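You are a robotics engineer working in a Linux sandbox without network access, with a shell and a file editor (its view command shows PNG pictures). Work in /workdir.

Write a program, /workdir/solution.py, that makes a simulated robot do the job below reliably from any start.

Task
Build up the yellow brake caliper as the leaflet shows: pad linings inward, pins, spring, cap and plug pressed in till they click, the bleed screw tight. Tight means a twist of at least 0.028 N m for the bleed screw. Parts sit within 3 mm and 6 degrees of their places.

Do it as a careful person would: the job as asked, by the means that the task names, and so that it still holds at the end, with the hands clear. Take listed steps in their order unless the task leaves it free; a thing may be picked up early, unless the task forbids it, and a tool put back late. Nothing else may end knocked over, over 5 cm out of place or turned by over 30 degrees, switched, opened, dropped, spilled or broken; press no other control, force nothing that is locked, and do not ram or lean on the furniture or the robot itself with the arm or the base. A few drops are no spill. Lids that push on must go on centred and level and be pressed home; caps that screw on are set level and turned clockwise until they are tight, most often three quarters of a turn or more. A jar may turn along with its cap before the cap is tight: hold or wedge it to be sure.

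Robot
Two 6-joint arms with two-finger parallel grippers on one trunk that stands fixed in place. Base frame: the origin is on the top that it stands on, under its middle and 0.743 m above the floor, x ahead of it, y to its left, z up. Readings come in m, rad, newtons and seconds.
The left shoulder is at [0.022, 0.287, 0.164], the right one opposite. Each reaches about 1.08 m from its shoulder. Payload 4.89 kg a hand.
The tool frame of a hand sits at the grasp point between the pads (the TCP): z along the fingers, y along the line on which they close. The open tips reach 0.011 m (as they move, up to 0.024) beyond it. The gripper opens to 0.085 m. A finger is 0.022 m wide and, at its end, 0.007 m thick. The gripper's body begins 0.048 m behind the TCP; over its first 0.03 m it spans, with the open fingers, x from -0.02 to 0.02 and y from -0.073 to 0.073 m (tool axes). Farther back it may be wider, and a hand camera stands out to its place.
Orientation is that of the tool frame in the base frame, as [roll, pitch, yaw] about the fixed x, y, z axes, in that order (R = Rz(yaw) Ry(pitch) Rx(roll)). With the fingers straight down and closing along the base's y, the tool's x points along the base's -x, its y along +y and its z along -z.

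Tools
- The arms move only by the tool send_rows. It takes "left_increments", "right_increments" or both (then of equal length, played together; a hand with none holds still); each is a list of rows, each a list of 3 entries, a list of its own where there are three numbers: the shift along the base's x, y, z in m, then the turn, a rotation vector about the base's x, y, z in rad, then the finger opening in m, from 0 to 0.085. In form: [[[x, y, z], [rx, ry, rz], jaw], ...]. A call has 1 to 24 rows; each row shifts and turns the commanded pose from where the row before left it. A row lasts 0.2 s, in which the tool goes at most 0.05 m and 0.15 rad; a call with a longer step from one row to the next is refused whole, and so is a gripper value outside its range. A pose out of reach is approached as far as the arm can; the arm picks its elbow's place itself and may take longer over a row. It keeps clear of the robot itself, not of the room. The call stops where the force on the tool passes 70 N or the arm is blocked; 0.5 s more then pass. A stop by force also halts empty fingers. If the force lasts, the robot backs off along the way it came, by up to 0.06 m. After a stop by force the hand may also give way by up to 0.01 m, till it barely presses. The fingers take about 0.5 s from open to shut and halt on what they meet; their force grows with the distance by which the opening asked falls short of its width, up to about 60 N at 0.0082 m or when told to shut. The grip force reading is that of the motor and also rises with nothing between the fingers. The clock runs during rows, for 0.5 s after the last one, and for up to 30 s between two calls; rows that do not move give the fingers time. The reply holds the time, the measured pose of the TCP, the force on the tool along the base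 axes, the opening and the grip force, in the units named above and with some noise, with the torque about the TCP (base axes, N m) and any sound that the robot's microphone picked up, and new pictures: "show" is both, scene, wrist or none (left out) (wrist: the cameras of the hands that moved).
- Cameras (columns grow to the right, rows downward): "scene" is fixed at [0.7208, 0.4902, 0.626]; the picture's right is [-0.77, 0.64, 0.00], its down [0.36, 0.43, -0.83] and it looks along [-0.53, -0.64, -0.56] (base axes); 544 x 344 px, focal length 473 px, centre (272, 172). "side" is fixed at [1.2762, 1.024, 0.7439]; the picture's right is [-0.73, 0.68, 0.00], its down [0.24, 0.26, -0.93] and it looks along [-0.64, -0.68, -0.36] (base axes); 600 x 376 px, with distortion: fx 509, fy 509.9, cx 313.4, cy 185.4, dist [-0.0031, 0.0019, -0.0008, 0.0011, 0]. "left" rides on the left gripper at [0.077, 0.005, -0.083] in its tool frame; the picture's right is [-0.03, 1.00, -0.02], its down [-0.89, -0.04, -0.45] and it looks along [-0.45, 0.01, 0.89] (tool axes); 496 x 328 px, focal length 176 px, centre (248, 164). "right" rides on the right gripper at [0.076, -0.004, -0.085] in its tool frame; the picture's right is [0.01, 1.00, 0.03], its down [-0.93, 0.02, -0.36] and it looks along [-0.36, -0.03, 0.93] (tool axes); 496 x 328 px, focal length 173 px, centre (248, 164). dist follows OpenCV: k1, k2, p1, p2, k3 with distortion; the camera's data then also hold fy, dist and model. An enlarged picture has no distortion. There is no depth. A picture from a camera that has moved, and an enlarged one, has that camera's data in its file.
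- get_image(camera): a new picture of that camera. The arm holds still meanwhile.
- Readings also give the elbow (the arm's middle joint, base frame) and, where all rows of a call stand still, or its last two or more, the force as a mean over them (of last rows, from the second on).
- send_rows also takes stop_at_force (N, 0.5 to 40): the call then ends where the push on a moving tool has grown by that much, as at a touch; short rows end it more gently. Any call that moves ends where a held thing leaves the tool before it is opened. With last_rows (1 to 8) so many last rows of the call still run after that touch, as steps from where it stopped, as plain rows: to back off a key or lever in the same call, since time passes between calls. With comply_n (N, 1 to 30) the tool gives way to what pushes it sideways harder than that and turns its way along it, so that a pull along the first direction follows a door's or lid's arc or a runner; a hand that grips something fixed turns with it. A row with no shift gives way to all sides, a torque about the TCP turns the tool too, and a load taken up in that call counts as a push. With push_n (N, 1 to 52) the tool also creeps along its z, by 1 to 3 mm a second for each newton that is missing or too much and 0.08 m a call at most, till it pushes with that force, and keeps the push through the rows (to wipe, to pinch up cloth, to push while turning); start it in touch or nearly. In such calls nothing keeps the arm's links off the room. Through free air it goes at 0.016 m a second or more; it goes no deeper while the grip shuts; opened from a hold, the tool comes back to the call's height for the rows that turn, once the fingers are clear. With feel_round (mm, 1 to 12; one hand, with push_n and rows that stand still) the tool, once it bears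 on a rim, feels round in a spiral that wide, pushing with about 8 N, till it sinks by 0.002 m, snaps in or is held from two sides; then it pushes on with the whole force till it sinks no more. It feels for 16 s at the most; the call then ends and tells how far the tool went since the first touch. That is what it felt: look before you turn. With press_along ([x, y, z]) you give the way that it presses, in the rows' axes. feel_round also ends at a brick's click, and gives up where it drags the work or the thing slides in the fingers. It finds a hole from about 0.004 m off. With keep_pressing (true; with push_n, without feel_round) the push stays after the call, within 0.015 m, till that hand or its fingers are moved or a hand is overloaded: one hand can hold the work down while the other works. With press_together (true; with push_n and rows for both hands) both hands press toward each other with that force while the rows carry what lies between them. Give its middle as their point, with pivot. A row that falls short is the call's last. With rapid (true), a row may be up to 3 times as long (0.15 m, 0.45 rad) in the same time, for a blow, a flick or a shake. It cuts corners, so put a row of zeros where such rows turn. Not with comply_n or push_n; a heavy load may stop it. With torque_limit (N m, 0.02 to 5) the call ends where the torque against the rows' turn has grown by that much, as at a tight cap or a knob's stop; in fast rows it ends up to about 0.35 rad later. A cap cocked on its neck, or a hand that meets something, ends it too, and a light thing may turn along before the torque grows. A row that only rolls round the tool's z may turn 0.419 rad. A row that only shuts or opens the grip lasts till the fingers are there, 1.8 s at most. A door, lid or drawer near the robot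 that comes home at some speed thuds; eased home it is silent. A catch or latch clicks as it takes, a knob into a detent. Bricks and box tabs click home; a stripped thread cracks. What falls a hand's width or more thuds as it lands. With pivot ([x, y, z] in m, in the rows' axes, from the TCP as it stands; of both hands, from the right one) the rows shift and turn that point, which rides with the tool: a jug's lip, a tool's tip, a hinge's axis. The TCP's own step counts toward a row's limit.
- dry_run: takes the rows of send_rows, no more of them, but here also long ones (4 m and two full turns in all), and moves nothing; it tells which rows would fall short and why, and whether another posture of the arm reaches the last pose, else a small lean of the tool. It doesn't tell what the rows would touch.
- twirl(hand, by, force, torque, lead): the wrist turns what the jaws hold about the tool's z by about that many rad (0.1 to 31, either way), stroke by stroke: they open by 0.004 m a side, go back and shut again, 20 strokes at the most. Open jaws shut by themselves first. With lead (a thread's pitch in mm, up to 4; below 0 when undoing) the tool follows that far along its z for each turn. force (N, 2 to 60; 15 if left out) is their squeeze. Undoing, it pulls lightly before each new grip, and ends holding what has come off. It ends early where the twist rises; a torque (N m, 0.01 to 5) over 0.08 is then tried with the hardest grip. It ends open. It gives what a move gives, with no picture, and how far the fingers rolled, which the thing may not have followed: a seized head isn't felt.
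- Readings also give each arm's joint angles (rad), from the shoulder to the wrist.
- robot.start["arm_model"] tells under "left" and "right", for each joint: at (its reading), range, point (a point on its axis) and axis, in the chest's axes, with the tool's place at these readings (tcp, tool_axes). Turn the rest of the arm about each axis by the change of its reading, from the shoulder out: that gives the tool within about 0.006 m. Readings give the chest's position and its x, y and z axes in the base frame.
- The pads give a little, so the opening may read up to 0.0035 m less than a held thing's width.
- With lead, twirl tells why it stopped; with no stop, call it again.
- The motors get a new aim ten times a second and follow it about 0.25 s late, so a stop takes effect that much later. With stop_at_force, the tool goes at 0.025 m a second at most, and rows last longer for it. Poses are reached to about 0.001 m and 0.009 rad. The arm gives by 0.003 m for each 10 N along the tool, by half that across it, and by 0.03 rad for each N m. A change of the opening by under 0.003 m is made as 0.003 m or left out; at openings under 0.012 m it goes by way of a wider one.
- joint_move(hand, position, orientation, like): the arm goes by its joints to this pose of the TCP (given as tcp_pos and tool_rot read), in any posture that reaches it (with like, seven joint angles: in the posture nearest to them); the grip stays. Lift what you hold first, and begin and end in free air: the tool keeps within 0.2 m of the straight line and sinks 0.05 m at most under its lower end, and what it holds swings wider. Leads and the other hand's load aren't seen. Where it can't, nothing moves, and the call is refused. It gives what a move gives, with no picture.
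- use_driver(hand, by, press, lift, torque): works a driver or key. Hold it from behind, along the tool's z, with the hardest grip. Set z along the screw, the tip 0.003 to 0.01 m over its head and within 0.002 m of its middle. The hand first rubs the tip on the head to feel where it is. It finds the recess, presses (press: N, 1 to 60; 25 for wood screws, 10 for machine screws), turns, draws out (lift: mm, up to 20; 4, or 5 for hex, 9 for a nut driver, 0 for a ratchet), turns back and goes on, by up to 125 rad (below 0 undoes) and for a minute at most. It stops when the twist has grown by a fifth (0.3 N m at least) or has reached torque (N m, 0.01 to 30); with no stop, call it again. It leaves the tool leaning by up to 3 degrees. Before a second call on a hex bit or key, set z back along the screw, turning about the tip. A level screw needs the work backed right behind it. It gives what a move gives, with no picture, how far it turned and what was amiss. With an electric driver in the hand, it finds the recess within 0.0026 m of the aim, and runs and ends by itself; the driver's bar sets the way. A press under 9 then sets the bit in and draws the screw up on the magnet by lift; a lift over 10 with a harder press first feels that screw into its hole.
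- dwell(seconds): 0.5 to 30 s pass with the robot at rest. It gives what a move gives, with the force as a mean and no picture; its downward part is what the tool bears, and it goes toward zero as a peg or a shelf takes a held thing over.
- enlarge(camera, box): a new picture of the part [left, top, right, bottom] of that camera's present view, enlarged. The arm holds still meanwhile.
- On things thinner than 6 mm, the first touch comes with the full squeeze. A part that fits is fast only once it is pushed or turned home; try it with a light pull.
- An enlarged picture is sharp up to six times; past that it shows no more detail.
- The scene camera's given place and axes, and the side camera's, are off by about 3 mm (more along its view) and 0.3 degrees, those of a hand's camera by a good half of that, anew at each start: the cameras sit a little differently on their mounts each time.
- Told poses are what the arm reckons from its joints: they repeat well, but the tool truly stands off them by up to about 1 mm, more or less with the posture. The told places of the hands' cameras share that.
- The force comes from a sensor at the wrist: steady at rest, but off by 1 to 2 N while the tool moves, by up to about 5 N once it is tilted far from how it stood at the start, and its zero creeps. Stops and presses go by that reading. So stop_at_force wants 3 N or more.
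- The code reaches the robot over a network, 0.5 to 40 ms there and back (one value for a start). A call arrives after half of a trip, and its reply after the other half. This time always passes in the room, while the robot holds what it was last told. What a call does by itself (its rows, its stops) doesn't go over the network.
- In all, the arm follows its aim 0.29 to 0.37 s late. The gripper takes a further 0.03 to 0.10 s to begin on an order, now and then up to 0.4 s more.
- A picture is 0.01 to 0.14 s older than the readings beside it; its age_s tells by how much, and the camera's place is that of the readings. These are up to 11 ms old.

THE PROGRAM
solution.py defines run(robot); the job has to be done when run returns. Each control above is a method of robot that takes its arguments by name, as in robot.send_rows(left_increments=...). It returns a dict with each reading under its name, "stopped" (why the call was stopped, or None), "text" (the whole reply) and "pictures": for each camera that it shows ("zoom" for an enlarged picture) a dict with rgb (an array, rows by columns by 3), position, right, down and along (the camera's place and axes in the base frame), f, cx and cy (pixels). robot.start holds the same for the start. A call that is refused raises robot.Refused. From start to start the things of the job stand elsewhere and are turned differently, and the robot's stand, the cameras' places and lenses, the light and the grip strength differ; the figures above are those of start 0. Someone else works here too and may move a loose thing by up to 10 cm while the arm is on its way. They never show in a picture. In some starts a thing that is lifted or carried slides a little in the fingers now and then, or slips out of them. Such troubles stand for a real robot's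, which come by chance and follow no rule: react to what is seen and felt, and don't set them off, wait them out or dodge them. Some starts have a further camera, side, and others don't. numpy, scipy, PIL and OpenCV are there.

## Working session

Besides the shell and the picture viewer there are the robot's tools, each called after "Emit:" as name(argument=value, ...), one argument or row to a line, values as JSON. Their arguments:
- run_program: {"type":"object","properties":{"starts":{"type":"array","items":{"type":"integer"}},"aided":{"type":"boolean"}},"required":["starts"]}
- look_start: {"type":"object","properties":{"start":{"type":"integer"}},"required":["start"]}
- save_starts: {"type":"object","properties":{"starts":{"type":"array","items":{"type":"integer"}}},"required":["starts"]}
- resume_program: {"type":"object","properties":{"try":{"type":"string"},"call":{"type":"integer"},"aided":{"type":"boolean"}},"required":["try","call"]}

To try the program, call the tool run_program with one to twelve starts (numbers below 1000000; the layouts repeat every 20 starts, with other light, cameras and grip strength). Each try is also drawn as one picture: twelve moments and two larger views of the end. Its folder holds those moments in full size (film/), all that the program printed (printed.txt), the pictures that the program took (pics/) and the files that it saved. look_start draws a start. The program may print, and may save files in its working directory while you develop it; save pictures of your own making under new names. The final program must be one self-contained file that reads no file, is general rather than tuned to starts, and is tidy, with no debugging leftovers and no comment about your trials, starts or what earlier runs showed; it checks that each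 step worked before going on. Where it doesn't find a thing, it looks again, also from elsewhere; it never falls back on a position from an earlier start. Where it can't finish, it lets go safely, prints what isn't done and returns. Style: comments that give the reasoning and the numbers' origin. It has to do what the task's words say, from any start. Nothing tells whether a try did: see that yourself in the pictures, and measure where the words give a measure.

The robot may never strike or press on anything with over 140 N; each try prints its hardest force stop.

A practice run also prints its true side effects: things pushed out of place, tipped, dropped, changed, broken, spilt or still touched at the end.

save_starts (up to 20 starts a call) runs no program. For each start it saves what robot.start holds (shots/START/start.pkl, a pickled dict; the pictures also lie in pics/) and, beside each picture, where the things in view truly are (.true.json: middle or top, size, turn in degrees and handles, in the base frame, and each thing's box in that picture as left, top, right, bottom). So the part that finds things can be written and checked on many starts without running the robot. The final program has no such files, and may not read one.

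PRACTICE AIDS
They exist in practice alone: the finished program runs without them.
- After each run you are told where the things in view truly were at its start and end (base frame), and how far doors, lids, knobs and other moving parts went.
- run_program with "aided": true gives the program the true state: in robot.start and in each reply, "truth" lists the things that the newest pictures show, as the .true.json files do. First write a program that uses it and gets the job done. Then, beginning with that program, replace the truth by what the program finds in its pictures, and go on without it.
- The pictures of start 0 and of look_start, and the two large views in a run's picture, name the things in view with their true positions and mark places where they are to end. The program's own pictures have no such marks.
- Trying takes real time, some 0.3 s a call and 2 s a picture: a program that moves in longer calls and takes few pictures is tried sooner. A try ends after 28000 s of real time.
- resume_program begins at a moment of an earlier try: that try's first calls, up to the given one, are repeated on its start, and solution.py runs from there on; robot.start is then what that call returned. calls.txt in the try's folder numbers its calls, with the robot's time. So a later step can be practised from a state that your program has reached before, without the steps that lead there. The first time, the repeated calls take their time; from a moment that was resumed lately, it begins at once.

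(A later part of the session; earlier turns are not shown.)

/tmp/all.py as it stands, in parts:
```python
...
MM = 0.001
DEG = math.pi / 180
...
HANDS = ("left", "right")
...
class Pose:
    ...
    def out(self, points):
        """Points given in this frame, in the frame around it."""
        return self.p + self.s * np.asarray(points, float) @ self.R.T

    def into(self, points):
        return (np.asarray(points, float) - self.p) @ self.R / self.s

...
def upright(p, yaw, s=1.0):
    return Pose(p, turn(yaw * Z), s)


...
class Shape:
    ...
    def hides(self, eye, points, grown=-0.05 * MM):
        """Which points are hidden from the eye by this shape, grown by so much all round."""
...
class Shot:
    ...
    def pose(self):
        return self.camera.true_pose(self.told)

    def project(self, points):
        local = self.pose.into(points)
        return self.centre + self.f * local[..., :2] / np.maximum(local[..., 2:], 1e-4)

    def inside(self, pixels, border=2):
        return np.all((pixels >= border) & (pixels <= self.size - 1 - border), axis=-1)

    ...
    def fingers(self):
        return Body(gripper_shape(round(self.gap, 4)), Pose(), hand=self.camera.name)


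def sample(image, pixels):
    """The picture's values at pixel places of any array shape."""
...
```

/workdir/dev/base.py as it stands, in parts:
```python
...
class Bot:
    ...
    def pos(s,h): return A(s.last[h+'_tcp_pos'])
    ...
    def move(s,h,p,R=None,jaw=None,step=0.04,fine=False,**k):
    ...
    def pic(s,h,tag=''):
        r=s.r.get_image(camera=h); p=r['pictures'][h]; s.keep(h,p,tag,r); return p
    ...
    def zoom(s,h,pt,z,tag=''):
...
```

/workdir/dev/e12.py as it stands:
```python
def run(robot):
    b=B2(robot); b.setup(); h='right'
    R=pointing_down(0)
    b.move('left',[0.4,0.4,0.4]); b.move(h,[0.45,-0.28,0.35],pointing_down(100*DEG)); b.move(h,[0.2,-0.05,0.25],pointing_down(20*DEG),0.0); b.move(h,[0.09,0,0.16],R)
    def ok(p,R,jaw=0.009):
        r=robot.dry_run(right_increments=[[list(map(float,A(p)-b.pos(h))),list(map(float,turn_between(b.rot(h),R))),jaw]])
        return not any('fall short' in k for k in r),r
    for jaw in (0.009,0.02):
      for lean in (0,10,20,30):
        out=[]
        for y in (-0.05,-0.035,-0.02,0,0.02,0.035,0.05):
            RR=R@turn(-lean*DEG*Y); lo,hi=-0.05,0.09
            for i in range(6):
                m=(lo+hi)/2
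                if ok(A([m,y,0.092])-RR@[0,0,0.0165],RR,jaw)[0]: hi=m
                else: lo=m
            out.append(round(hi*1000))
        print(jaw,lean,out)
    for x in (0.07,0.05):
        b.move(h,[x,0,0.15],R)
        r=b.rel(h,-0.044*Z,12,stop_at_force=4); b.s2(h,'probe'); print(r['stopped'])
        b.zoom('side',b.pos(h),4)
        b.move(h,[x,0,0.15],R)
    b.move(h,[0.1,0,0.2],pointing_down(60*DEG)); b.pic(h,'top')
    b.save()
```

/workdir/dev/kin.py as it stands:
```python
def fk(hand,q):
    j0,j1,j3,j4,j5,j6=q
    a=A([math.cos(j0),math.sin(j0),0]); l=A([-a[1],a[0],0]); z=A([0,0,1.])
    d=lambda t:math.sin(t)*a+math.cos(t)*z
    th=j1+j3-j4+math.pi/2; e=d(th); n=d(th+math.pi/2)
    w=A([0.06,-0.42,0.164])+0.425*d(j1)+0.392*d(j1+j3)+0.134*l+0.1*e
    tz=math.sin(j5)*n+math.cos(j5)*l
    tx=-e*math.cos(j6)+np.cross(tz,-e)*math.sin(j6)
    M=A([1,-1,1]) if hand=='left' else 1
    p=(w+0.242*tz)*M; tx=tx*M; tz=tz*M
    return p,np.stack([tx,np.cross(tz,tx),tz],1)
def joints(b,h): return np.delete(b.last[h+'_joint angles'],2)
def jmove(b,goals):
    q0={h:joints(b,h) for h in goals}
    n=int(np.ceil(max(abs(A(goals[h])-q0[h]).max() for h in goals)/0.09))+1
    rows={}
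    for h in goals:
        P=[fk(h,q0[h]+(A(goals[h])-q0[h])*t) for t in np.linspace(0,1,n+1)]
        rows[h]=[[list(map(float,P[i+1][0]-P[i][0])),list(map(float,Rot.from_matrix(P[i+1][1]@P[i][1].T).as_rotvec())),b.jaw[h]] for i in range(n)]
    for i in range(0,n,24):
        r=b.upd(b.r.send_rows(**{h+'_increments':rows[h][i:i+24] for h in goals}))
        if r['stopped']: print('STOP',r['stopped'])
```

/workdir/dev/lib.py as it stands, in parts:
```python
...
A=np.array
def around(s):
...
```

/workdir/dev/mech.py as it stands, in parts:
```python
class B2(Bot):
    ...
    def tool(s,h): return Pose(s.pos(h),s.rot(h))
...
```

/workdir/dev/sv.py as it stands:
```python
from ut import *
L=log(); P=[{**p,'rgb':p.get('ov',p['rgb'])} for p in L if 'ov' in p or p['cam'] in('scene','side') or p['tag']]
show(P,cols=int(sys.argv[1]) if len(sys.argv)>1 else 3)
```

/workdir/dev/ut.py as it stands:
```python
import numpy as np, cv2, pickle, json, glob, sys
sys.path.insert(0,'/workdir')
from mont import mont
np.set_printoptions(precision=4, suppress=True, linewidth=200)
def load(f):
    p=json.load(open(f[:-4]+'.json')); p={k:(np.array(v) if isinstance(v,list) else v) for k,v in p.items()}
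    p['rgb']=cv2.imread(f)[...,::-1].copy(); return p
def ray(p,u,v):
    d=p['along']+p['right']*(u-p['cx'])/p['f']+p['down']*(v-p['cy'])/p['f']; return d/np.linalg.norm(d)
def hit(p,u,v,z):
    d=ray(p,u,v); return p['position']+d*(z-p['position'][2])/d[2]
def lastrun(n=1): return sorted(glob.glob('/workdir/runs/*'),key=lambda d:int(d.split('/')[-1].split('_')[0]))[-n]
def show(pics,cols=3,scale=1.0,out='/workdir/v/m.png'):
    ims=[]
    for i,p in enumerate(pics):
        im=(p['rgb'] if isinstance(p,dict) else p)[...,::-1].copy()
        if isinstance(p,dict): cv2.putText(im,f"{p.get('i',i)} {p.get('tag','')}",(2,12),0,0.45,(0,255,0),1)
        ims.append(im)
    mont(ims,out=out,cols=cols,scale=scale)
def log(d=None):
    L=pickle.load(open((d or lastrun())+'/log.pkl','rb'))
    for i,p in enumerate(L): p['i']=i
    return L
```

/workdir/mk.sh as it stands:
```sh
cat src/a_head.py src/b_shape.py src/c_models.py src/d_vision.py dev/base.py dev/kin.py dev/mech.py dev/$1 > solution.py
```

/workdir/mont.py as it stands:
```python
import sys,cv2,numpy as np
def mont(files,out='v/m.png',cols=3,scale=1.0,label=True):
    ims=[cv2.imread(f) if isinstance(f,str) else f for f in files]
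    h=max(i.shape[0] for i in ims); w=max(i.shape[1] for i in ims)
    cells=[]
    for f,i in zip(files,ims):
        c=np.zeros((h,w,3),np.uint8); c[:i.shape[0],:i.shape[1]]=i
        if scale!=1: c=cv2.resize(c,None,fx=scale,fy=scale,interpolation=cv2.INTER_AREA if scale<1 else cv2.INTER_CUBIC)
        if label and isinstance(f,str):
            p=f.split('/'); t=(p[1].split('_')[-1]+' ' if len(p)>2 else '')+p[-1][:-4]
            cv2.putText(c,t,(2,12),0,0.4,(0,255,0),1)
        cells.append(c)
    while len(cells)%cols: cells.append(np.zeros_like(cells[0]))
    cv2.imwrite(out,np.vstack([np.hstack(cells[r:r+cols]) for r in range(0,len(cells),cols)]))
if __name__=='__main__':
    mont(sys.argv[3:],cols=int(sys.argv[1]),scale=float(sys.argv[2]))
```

View /workdir/v/m.png

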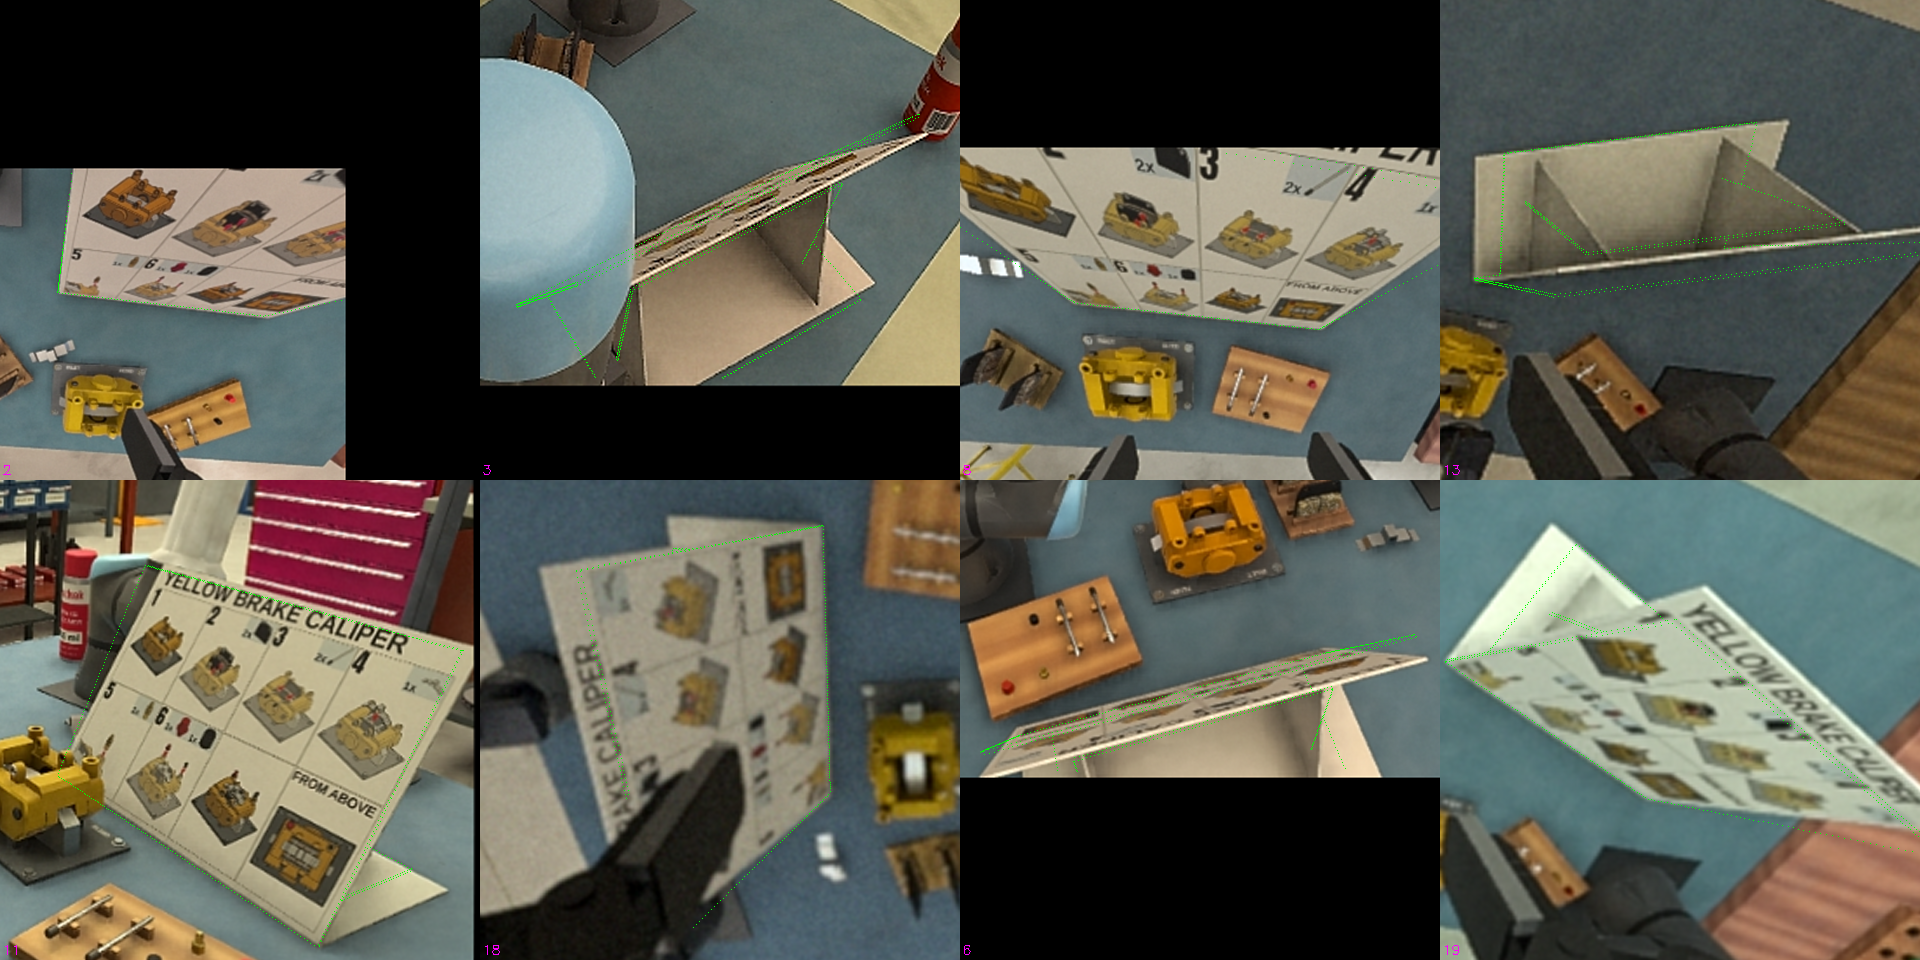

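```bash
cd /workdir/dev && cat > cstat.py <<'E'
from lib import *
D={}
for s in range(20):
    S,T=around(s); z0=[t for t in T if 'spring' in t['name']][0]['foot_top_z'][0]
    for t in T:
        P=upright([*t['centre'][:2],z0],t['yaw']*DEG); n=t['name']
        pts={'pad spring':[[-.02,0,.01],[.02,0,.01],[0,0,.026]],'small parts block':[[.0,0,.0185],[.05,.0,.0185],[-.047,.05,.0185],[0.09,-0.06,.0185],[0,0.06,.0185]],'pad rack':[[.047,0,.012],[-.047,0,.012],[0,.057,.012],[0,-.057,.012],[0,0,0.012]],'inlet plug':[[0,0,.028]],'dust cap':[[0,0,.026]],'bleed screw':[[0,0,.025]],'leaflet':[[x,-0.0905+z*0.577,z] for x in(-.19,-.1,0,.1,.19) for z in (0.01,0.11,0.2)]}.get(n)
        if pts is None: continue
        for sh in S:
            if sh.camera.name not in HANDS and sh.tag!='tile': continue
            for nn,pp in [(n,pts)]+([('bench',[[0,.03,0],[0,-.03,0],[.065,0,0],[-.065,0,0],[.04,.03,0]])] if 'spring' in n else []):
                W=P.out(pp); uv=sh.project(W)
                if not sh.inside(uv).all(): continue
                if sh.tool is not None and sh.fingers().shape.hides(sh.tool.into(sh.pose.p),sh.tool.into(W)).any(): continue
                c=np.median(sample(sh.rgb,uv),0)+4
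                D.setdefault((nn,sh.camera.name in HANDS),[]).append([math.log(c[2]/c[0]),math.log(c[1]/c[0]),c.mean()])
for k,v in sorted(D.items()): print(k,len(v),*[np.percentile(A(v)[:,i],[3,15,50,85,97]).round(2 if i<2 else 0) for i in range(3)])
E
python3 cstat.py
```

```text
('bench', False) 49 [-0.93 -0.08  0.14  0.23  0.31] [-0.13 -0.03  0.09  0.17  0.23] [ 66.  74.  89. 113. 148.]
('bench', True) 129 [-0.09  0.06  0.19  0.29  0.34] [-0.06  0.06  0.14  0.22  0.25] [ 69.  81.  95. 116. 147.]
('bleed screw', False) 50 [-2.89 -2.02 -0.92 -0.63 -0.53] [-0.57 -0.46 -0.32 -0.19 -0.16] [ 41.  58.  86. 119. 164.]
('bleed screw', True) 146 [-2.15 -1.44 -1.08 -0.82 -0.61] [-0.53 -0.43 -0.32 -0.2  -0.11] [ 49.  63.  86. 122. 157.]
('dust cap', False) 46 [-1.66 -1.02 -0.47 -0.27 -0.06] [-0.81 -0.46 -0.23 -0.11 -0.05] [  8.  14.  21.  45. 119.]
('dust cap', True) 154 [-2.15 -1.75 -1.04 -0.32 -0.16] [-1.22 -0.67 -0.43 -0.17 -0.03] [10. 18. 33. 45. 71.]
('inlet plug', False) 47 [-2.76 -1.87 -1.34 -0.76 -0.24] [-2.11 -1.7  -1.06 -0.57 -0.19] [ 36.  47.  75. 100. 129.]
('inlet plug', True) 141 [-2.86 -1.93 -1.41 -1.07 -0.86] [-1.99 -1.49 -1.05 -0.83 -0.57] [ 36.  56.  82. 109. 140.]
('leaflet', False) 5 [-0.32 -0.27 -0.2  -0.11 -0.07] [-0.15 -0.14 -0.1  -0.08 -0.07] [104. 111. 117. 137. 148.]
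('leaflet', True) 30 [-0.33 -0.3  -0.2  -0.1  -0.05] [-0.21 -0.15 -0.07 -0.01  0.04] [ 83. 104. 140. 173. 184.]
('pad rack', False) 43 [-1.03 -0.93 -0.67 -0.38 -0.01] [-0.42 -0.36 -0.27 -0.04  0.03] [ 15.  46.  77. 106. 122.]
('pad rack', True) 123 [-1.02 -0.83 -0.68 -0.54 -0.44] [-0.42 -0.36 -0.31 -0.21 -0.16] [ 60.  72.  88. 112. 128.]
('pad spring', False) 56 [-1.32 -0.27 -0.16 -0.03  0.07] [-0.21 -0.13 -0.06 -0.    0.1 ] [ 60.  98. 142. 204. 250.]
('pad spring', True) 138 [-0.33 -0.19 -0.07  0.    0.07] [-0.12 -0.08 -0.02  0.01  0.06] [ 96. 134. 210. 256. 259.]
('small parts block', False) 31 [-0.99 -0.89 -0.77 -0.54 -0.27] [-0.45 -0.36 -0.29 -0.21 -0.04] [ 72. 100. 118. 140. 154.]
('small parts block', True) 111 [-1.   -0.94 -0.82 -0.62 -0.5 ] [-0.42 -0.36 -0.29 -0.24 -0.15] [ 87. 102. 122. 147. 160.]
```

```bash
cd /workdir && python3 -c "
import pickle
L=pickle.load(open('runs/017_start3/log.pkl','rb')); r=L[0]['read']; print(r['left_joint angles'],r['left_tcp_pos'])"
cat > dev/e13.py <<'E'
def run(robot):
    b=B2(robot); h='left'
    q=joints(b,h); q[1]=0; q[2]=0.8; q[3]=0.8; jmove(b,{h:q})
    def state():
        r=robot.get_image(camera='scene'); return [(t['centre'],t['tilt']) for t in r['truth'] if t['name']=='caliper pad'],[k for k in b.last if 'leant' in k or 'stopped in' in k]
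    s0=state(); print(s0)
    for j0 in np.arange(0.25,-0.7,-0.06):
        q[0]=j0; jmove(b,{h:q}); s=state()
        if s!=s0: print('j1=0 touch',joints(b,h)[:2],s); break
    else: print('j1=0 free')
    for j0 in (-0.35,0.05):
      for sign in (-1,1):
        q[0]=j0; q[1]=0; q[3]=q[2]; jmove(b,{h:q}); s0=state()
        for j1 in sign*np.arange(0.04,0.8,0.04):
            q[1]=j1; q[3]=q[2]+j1; jmove(b,{h:q}); s=state()
            if s!=s0: print('touch',joints(b,h)[:2],s); break
        else: print(j0,sign,'free')
        q[1]=0; q[3]=q[2]; jmove(b,{h:q})
E
sh mk.sh e13.py
```

```text
[-0.295, -0.424, 0.0, 1.775, 1.349, 1.564, -0.295] [0.3932, 0.3789, 0.3949]
```

Emit:
run_program(
  starts=[3],
  aided=true,
)

```text
start 3: the program crashed; ended at 43 s after 72 calls; force stops 0; side effects: none; picture: runs/018_start3/film.png
truly, at the start (base frame, m): caliper pad middle [0.066, 0.225, 0.047], turned -52.0 degrees; caliper pad middle [0.12, 0.266, 0.047], turned -52.0 degrees; pad pin middle [0.129, -0.152, 0.029], turned -78.0 degrees; pad pin middle [0.139, -0.2, 0.029], turned -78.0 degrees; pad spring middle [0.265, 0.158, 0.01], turned -86.0 degrees; bleed screw middle [0.198, -0.237, 0.021], turned -24.0 degrees; dust cap middle [0.107, -0.25, 0.024], turned -46.0 degrees; inlet plug middle [0.208, -0.285, 0.018], turned -5.0 degrees; leaflet middle [0.494, 0.128, 0.13], turned -103.0 degrees; pad rack middle [0.093, 0.245, 0.012], turned -52.0 degrees
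truly, at the end (base frame, m): caliper pad middle [0.076, 0.226, 0.047], turned -52.0 degrees; caliper pad middle [0.128, 0.268, 0.047], turned -53.0 degrees; pad pin middle [0.129, -0.152, 0.029], turned -78.0 degrees; pad pin middle [0.139, -0.2, 0.029], turned -78.0 degrees; pad spring middle [0.265, 0.158, 0.01], turned -86.0 degrees; bleed screw middle [0.198, -0.237, 0.021], turned -24.0 degrees; dust cap middle [0.107, -0.25, 0.024], turned -46.0 degrees; inlet plug middle [0.208, -0.285, 0.018], turned -5.0 degrees; leaflet middle [0.494, 0.128, 0.13], turned -103.0 degrees
([([0.066, 0.225, 0.047], 0), ([0.12, 0.266, 0.047], 0)], [])
j1=0 touch [-0.108  0.   ] ([([0.066, 0.225, 0.047], 0), ([0.121, 0.266, 0.047], 1)], [])
STOP stopped in row 4 (left hand): the arm was blocked (upper arm on something outside); the commanded pose is now the measured one
STOP stopped in row 2 (left hand): the arm was blocked (upper arm on something outside); the commanded pose is now the measured one
touch [-0.307  0.   ] ([([0.075, 0.229, 0.059], 8), ([0.134, 0.271, 0.05], 19)], ['the left upper arm leant on something, up to 77 N', 'stopped in row 2 (left hand)'])
STOP stopped in row 2 (left hand): the arm was blocked (upper arm on something outside); the commanded pose is now the measured one
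STOP stopped in row 2 (left hand): the arm was blocked (upper arm on something outside); the commanded pose is now the measured one
STOP stopped in row 2 (left hand): the arm was blocked (upper arm on something outside); the commanded pose is now the measured one
touch [-0.318  0.002] ([([0.076, 0.229, 0.059], 8), ([0.134, 0.272, 0.05], 19)], ['the left upper arm leant on something, up to 90 N', 'stopped in row 2 (left hand)'])
touch [ 0.047 -0.04 ] ([([0.076, 0.226, 0.047], 0), ([0.128, 0.268, 0.047], 0)], [])
0.05 1 free
Traceback (most recent call last):
  File "solution.py", line 650, in run
    q[1]=0; q[3]=q[2]; jmove(b,{h:q})
                       ~~~~~^^^^^^^^^
  File "solution.py", line 593, in jmove
    r=b.upd(b.r.send_rows(**{h+'_increments':rows[h][i:i+24] for h in goals}))
            ~~~~~~~~~~~~~^^^^^^^^^^^^^^^^^^^^^^^^^^^^^^^^^^^^^^^^^^^^^^^^^^^^
Refused: row 1 steps farther than a row can; nothing moved
```

```bash
cd /workdir/dev && cat > t3.py <<'E'
from lib import *
def leafpts(P):
    x=np.linspace(-197.5,197.5,80); t=np.linspace(0,1,60)
    return P.out(A([[a,-90.5+b*144+d,250*b] for a in x for b in t for d in (0,3)])*MM)
for run,h,P in (('012_start2','left',upright([0.206,-0.065,-0.005],96*DEG)),('010_start2','left',upright([0.206,-0.065,-0.005],96*DEG))):
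    C=leafpts(P)
    for p in log('/workdir/runs/'+run)[:8]:
        j0,j1=p['read'][h+'_joint angles'][:2]
        a=A([math.cos(j0),math.sin(j0),0]); l=A([-a[1],a[0],0]); d=math.sin(j1)*a+math.cos(j1)*Z; n=np.cross(l,d)
        Q=C*[1,-1,1]-A([0.06,-0.42,0.164]); Q=np.c_[Q@d,Q@l-0.138,Q@n]
        r=np.hypot(Q[:,1],Q[:,2]); i=r.argmin(); print(run,j0,j1,Q[i],r[i].round(4))
E
python3 t3.py
```

```text
012_start2 0.761 0.517 [0.1956 0.0276 0.1801] 0.1821
012_start2 0.742 0.66 [0.2173 0.0323 0.1478] 0.1513
012_start2 0.759 0.515 [0.195  0.0281 0.1802] 0.1823
012_start2 0.759 0.515 [0.195  0.0281 0.1802] 0.1823
012_start2 0.419 0.276 [0.1278 0.1029 0.154 ] 0.1852
012_start2 0.747 0.398 [0.1719 0.0311 0.1998] 0.2022
012_start2 0.747 0.398 [0.1719 0.0311 0.1998] 0.2022
012_start2 0.747 0.398 [0.1719 0.0311 0.1998] 0.2022
010_start2 0.761 0.522 [0.1965 0.0276 0.1791] 0.1812
010_start2 0.742 0.658 [0.217  0.0323 0.1483] 0.1517
010_start2 0.763 0.52 [0.1963 0.027  0.1798] 0.1818
010_start2 0.763 0.52 [0.1963 0.027  0.1798] 0.1818
010_start2 0.368 0.487 [0.1514 0.1119 0.1128] 0.1588
010_start2 0.611 0.75 [0.213  0.0635 0.1099] 0.1269
010_start2 0.613 0.745 [0.2128 0.0631 0.1112] 0.1279
010_start2 0.613 0.745 [0.2128 0.0631 0.1112] 0.1279
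```

```bash
cd /workdir/dev && cat > t3.py <<'E'
from lib import *
def leafpts(P):
    x=np.linspace(-197.5,197.5,160); t=np.linspace(0,1,120)
    return P.out(A([[a,-90.5+b*144+d,250*b] for a in x for b in t for d in (0,3)])*MM)
def show_(C,j0,j1):
        a=A([math.cos(j0),math.sin(j0),0]); l=A([-a[1],a[0],0]); d=math.sin(j1)*a+math.cos(j1)*Z; n=np.cross(l,d)
        Q=C-A([0.06,-0.42,0.164]); Q=np.c_[Q@d,Q@l-0.138,Q@n]
        r=np.sqrt(Q[:,1]**2+Q[:,2]**2+np.minimum(Q[:,0],0)**2); i=r.argmin(); print(j0,j1,Q[i],r[i].round(4))
C=leafpts(upright([0.206,-0.065,-0.005],96*DEG))
p=log('/workdir/runs/012_start2')[0]; show_(C,*p['read']['right_joint angles'][:2])
for s in range(40):
    st=pickle.load(open(f'/workdir/shots/{s}/start.pkl','rb'))
    T=[t for f in glob.glob(f'/workdir/shots/{s}/pics/*.true.json') for t in json.load(open(f))['things'] if t['name']=='leaflet']
    if T and s<20:
        t=T[0]; C=leafpts(upright([*t['centre'][:2],t['foot_top_z'][0]],t['yaw']*DEG,t['size'][0]/0.395))
        for h in HANDS: print(s,h,end=' '); show_(C*([1,-1,1] if h=='left' else 1),*st[h+'_joint angles'][:2])
E
python3 t3.py | awk 'NR==1 || $NF<0.125'
```

```text
-0.492 -0.426 [0.0633 0.0487 0.0564] 0.0746
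1 left 0.148 -0.017 [0.1005 0.0458 0.0952] 0.1057
2 right 0.126 -0.599 [-0.0103  0.0228  0.1028] 0.1058
7 right 0.175 -0.243 [0.0708 0.034  0.078 ] 0.0851
8 right -0.433 -0.133 [0.1113 0.0866 0.0569] 0.1036
12 right -0.188 0.012 [0.0947 0.0566 0.0747] 0.0938
14 left 0.113 -0.044 [0.0822 0.0494 0.0734] 0.0884
14 right 0.007 0.251 [0.0934 0.1137 0.0204] 0.1155
15 right -0.335 -0.021 [0.0902 0.1041 0.0097] 0.1045
16 right -0.26 -0.379 [0.1011 0.0885 0.0221] 0.0912
```

```bash
cd /workdir && python3 - <<'E'
s=open('dev/e12.py').read()
s=s.replace("b.move('left',[0.4,0.4,0.4]);","q=joints(b,'left'); q[1]=-0.2; q[2]=0.8; q[3]=0.6; jmove(b,{'left':q});")
s=s.replace("b.zoom('side',b.pos(h),4)","b.zoom('side',b.pos(h),4); b.zoom('left',b.pos(h),6,'l')")
s=s.replace("; b.pic(h,'top')","")
s=s.replace("    for x in (0.07,0.05):","""    for z in (0.2,0.3,0.4,0.5):
        lo,hi=-0.1,0.09
        for i in range(7):
            m=(lo+hi)/2
            r=robot.dry_run(right_increments=[[[0,0,z-0.16],[0,0,0],0.0],[[m-0.09,0,0],[0,0,0],0.0]])
            if not any('fall short' in k for k in r): hi=m
            else: lo=m; last=r
        print('z',z,round(hi*1000),[v for k,v in last.items() if 'fall short' in k][0][:150])
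    for x in (0.07,0.05):""")
open('dev/e12.py','w').write(s)
E
sh mk.sh e12.py
```

```text
(no output)
```

Emit:
run_program(
  starts=[3],
  aided=true,
)

```text
start 3: the program ran to its end; ended at 20 s after 383 calls; force stops 0; side effects: none; picture: runs/019_start3/film.png
truly, at the start (base frame, m): caliper pad middle [0.066, 0.225, 0.047], turned -52.0 degrees; caliper pad middle [0.12, 0.266, 0.047], turned -52.0 degrees; pad pin middle [0.129, -0.152, 0.029], turned -78.0 degrees; pad pin middle [0.139, -0.2, 0.029], turned -78.0 degrees; pad spring middle [0.265, 0.158, 0.01], turned -86.0 degrees; bleed screw middle [0.198, -0.237, 0.021], turned -24.0 degrees; dust cap middle [0.107, -0.25, 0.024], turned -46.0 degrees; inlet plug middle [0.208, -0.285, 0.018], turned -5.0 degrees; leaflet middle [0.494, 0.128, 0.13], turned -103.0 degrees; pad rack middle [0.093, 0.245, 0.012], turned -52.0 degrees
truly, at the end (base frame, m): caliper pad middle [0.066, 0.225, 0.047], turned -52.0 degrees; caliper pad middle [0.12, 0.266, 0.047], turned -52.0 degrees; pad pin middle [0.129, -0.152, 0.029], turned -78.0 degrees; pad pin middle [0.139, -0.2, 0.029], turned -78.0 degrees; pad spring middle [0.265, 0.158, 0.01], turned -86.0 degrees; bleed screw middle [0.198, -0.237, 0.021], turned -24.0 degrees; dust cap middle [0.107, -0.25, 0.024], turned -46.0 degrees; inlet plug middle [0.208, -0.285, 0.018], turned -5.0 degrees; small parts block middle [0.15, -0.223, 0.013], turned -78.0 degrees; leaflet middle [0.494, 0.128, 0.13], turned -103.0 degrees; pad rack middle [0.093, 0.245, 0.012], turned -52.0 degrees
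0.009 0 [90, 90, 90, 90, 90, 90, 90]
0.009 10 [90, 90, 90, 90, 90, 90, 90]
0.009 20 [90, 90, 90, 90, 90, 90, 90]
0.009 30 [90, 90, 90, 90, 90, 90, 90]
0.02 0 [90, 90, 90, 90, 90, 90, 90]
0.02 10 [90, 90, 90, 90, 90, 90, 90]
0.02 20 [90, 90, 90, 90, 90, 90, 90]
0.02 30 [90, 90, 90, 90, 90, 90, 90]
z 0.2 78 row 2 (row 2: joint 6 at its end (1 is at the shoulder); short by 0.007 m and 0.0 rad; another posture of the arm reaches the last pose)
z 0.3 78 row 2 (row 2: joint 6 at its end (1 is at the shoulder); short by 0.007 m and 0.0 rad; another posture of the arm reaches the last pose)
z 0.4 78 row 2 (row 2: joint 6 at its end (1 is at the shoulder); short by 0.007 m and 0.0 rad; another posture of the arm reaches the last pose)
z 0.5 78 row 2 (row 2: joint 6 at its end (1 is at the shoulder); short by 0.007 m and 0.0 rad; another posture of the arm reaches the last pose)
probe [ 262.7 -108.2  229.3] F [-0.1, 0.0, -0.2] T [0.01, 0.01, 0.02] gap 0.0 43.6  
None
probe [ 261.4 -108.2  183.5] F [0.2, 0.0, 0.1] T [-0.01, 0.04, 0.01] gap 0.0 43.4  
None
```

```bash
cd /workdir/dev && head -9 ../runs/019_start3/printed.txt; python3 sv.py 4
```

```text
0.009 0 [90, 90, 90, 90, 90, 90, 90]
0.009 10 [90, 90, 90, 90, 90, 90, 90]
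0.009 20 [90, 90, 90, 90, 90, 90, 90]
0.009 30 [90, 90, 90, 90, 90, 90, 90]
0.02 0 [90, 90, 90, 90, 90, 90, 90]
0.02 10 [90, 90, 90, 90, 90, 90, 90]
0.02 20 [90, 90, 90, 90, 90, 90, 90]
0.02 30 [90, 90, 90, 90, 90, 90, 90]
z 0.2 78 row 2 (row 2: joint 6 at its end (1 is at the shoulder); short by 0.007 m and 0.0 rad; another posture of the arm reaches the last pose)
```

View /workdir/v/m.png

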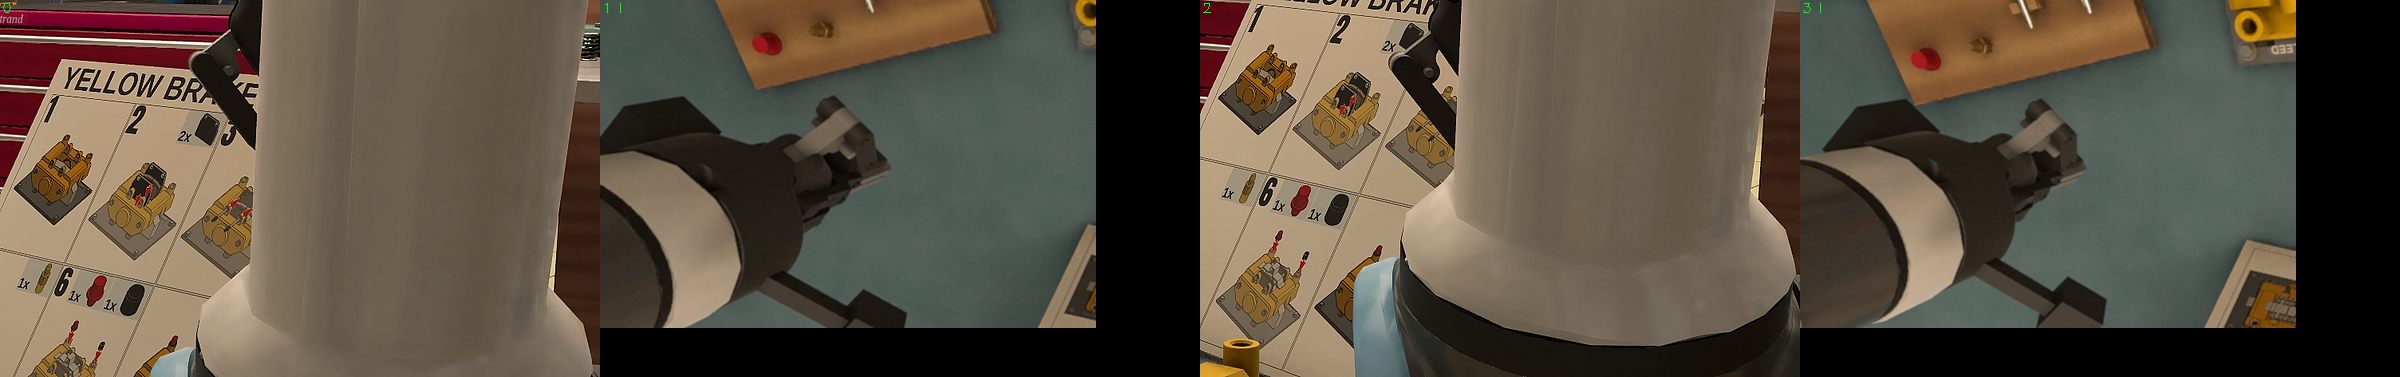

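```bash
cd /workdir && sed -i 's/pointing_down(100\*DEG)/pointing_down(270*DEG)/; s/pointing_down(20\*DEG)/pointing_down(340*DEG)/' dev/e12.py && sh mk.sh e12.py
```

```text
(no output)
```

Emit:
run_program(
  starts=[3],
  aided=true,
)

```text
start 3: the program ran to its end; ended at 23 s after 383 calls; force stops 0; side effects: none; picture: runs/020_start3/film.png
truly, at the start (base frame, m): caliper pad middle [0.066, 0.225, 0.047], turned -52.0 degrees; caliper pad middle [0.12, 0.266, 0.047], turned -52.0 degrees; pad pin middle [0.129, -0.152, 0.029], turned -78.0 degrees; pad pin middle [0.139, -0.2, 0.029], turned -78.0 degrees; pad spring middle [0.265, 0.158, 0.01], turned -86.0 degrees; bleed screw middle [0.198, -0.237, 0.021], turned -24.0 degrees; dust cap middle [0.107, -0.25, 0.024], turned -46.0 degrees; inlet plug middle [0.208, -0.285, 0.018], turned -5.0 degrees; leaflet middle [0.494, 0.128, 0.13], turned -103.0 degrees; pad rack middle [0.093, 0.245, 0.012], turned -52.0 degrees
truly, at the end (base frame, m): caliper pad middle [0.066, 0.225, 0.047], turned -52.0 degrees; caliper pad middle [0.12, 0.266, 0.047], turned -52.0 degrees; pad pin middle [0.129, -0.152, 0.029], turned -78.0 degrees; pad pin middle [0.139, -0.2, 0.029], turned -78.0 degrees; pad spring middle [0.265, 0.158, 0.01], turned -86.0 degrees; bleed screw middle [0.198, -0.237, 0.021], turned -24.0 degrees; dust cap middle [0.107, -0.25, 0.024], turned -46.0 degrees; inlet plug middle [0.208, -0.285, 0.018], turned -5.0 degrees; small parts block middle [0.15, -0.223, 0.013], turned -78.0 degrees; pad rack middle [0.093, 0.245, 0.012], turned -52.0 degrees; leaflet middle [0.494, 0.128, 0.13], turned -103.0 degrees
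0.009 0 [18, 35, 48, 48, 48, 37, 18]
0.009 10 [9, 29, 42, 44, 42, 29, 7]
0.009 20 [-2, 29, 42, 44, 42, 29, -2]
0.009 30 [-8, 27, 42, 44, 40, 24, -8]
0.02 0 [18, 35, 48, 48, 48, 37, 18]
0.02 10 [9, 29, 42, 44, 42, 29, 7]
0.02 20 [-2, 29, 42, 44, 42, 29, -2]
0.02 30 [-8, 27, 42, 44, 40, 24, -8]
z 0.2 26 row 2 (row 2: the arm would meet the robot's body; short by 0.004 m and 0.0 rad; no clear posture reaches the last pose from here; it does with the to
z 0.3 2 row 2 (row 2: the arm would meet the robot's body; short by 0.004 m and 0.0 rad; no clear posture reaches the last pose from here; it does with the to
z 0.4 -20 row 2 (row 2: the arm would meet the robot's body; short by 0.003 m and 0.0 rad; no clear posture reaches the last pose from here; it does with the to
z 0.5 -45 row 2 (row 2: the arm would meet the robot's body; short by 0.004 m and 0.0 rad; no clear posture reaches the last pose from here; it does with the to
probe [ 70.    0.3 106.1] F [0.0, -0.3, -0.2] T [0.04, 0.01, 0.02] gap 0.0 43.6  
None
probe [ 50.2   0.1 109.4] F [0.2, -0.3, 0.0] T [0.05, 0.05, 0.02] gap 0.0 43.8  {'right hand out of reach, approached as far as the arm can': "row 12 (row 12: the arm would meet the robot's body; short by 0.004 m and 0.0 rad)"}
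None
```

```bash
cd /workdir/dev && python3 -c "
from ut import *
L=log(); show([L[0],L[2]],cols=2,scale=0.8)"
```

```text
(no output)
```

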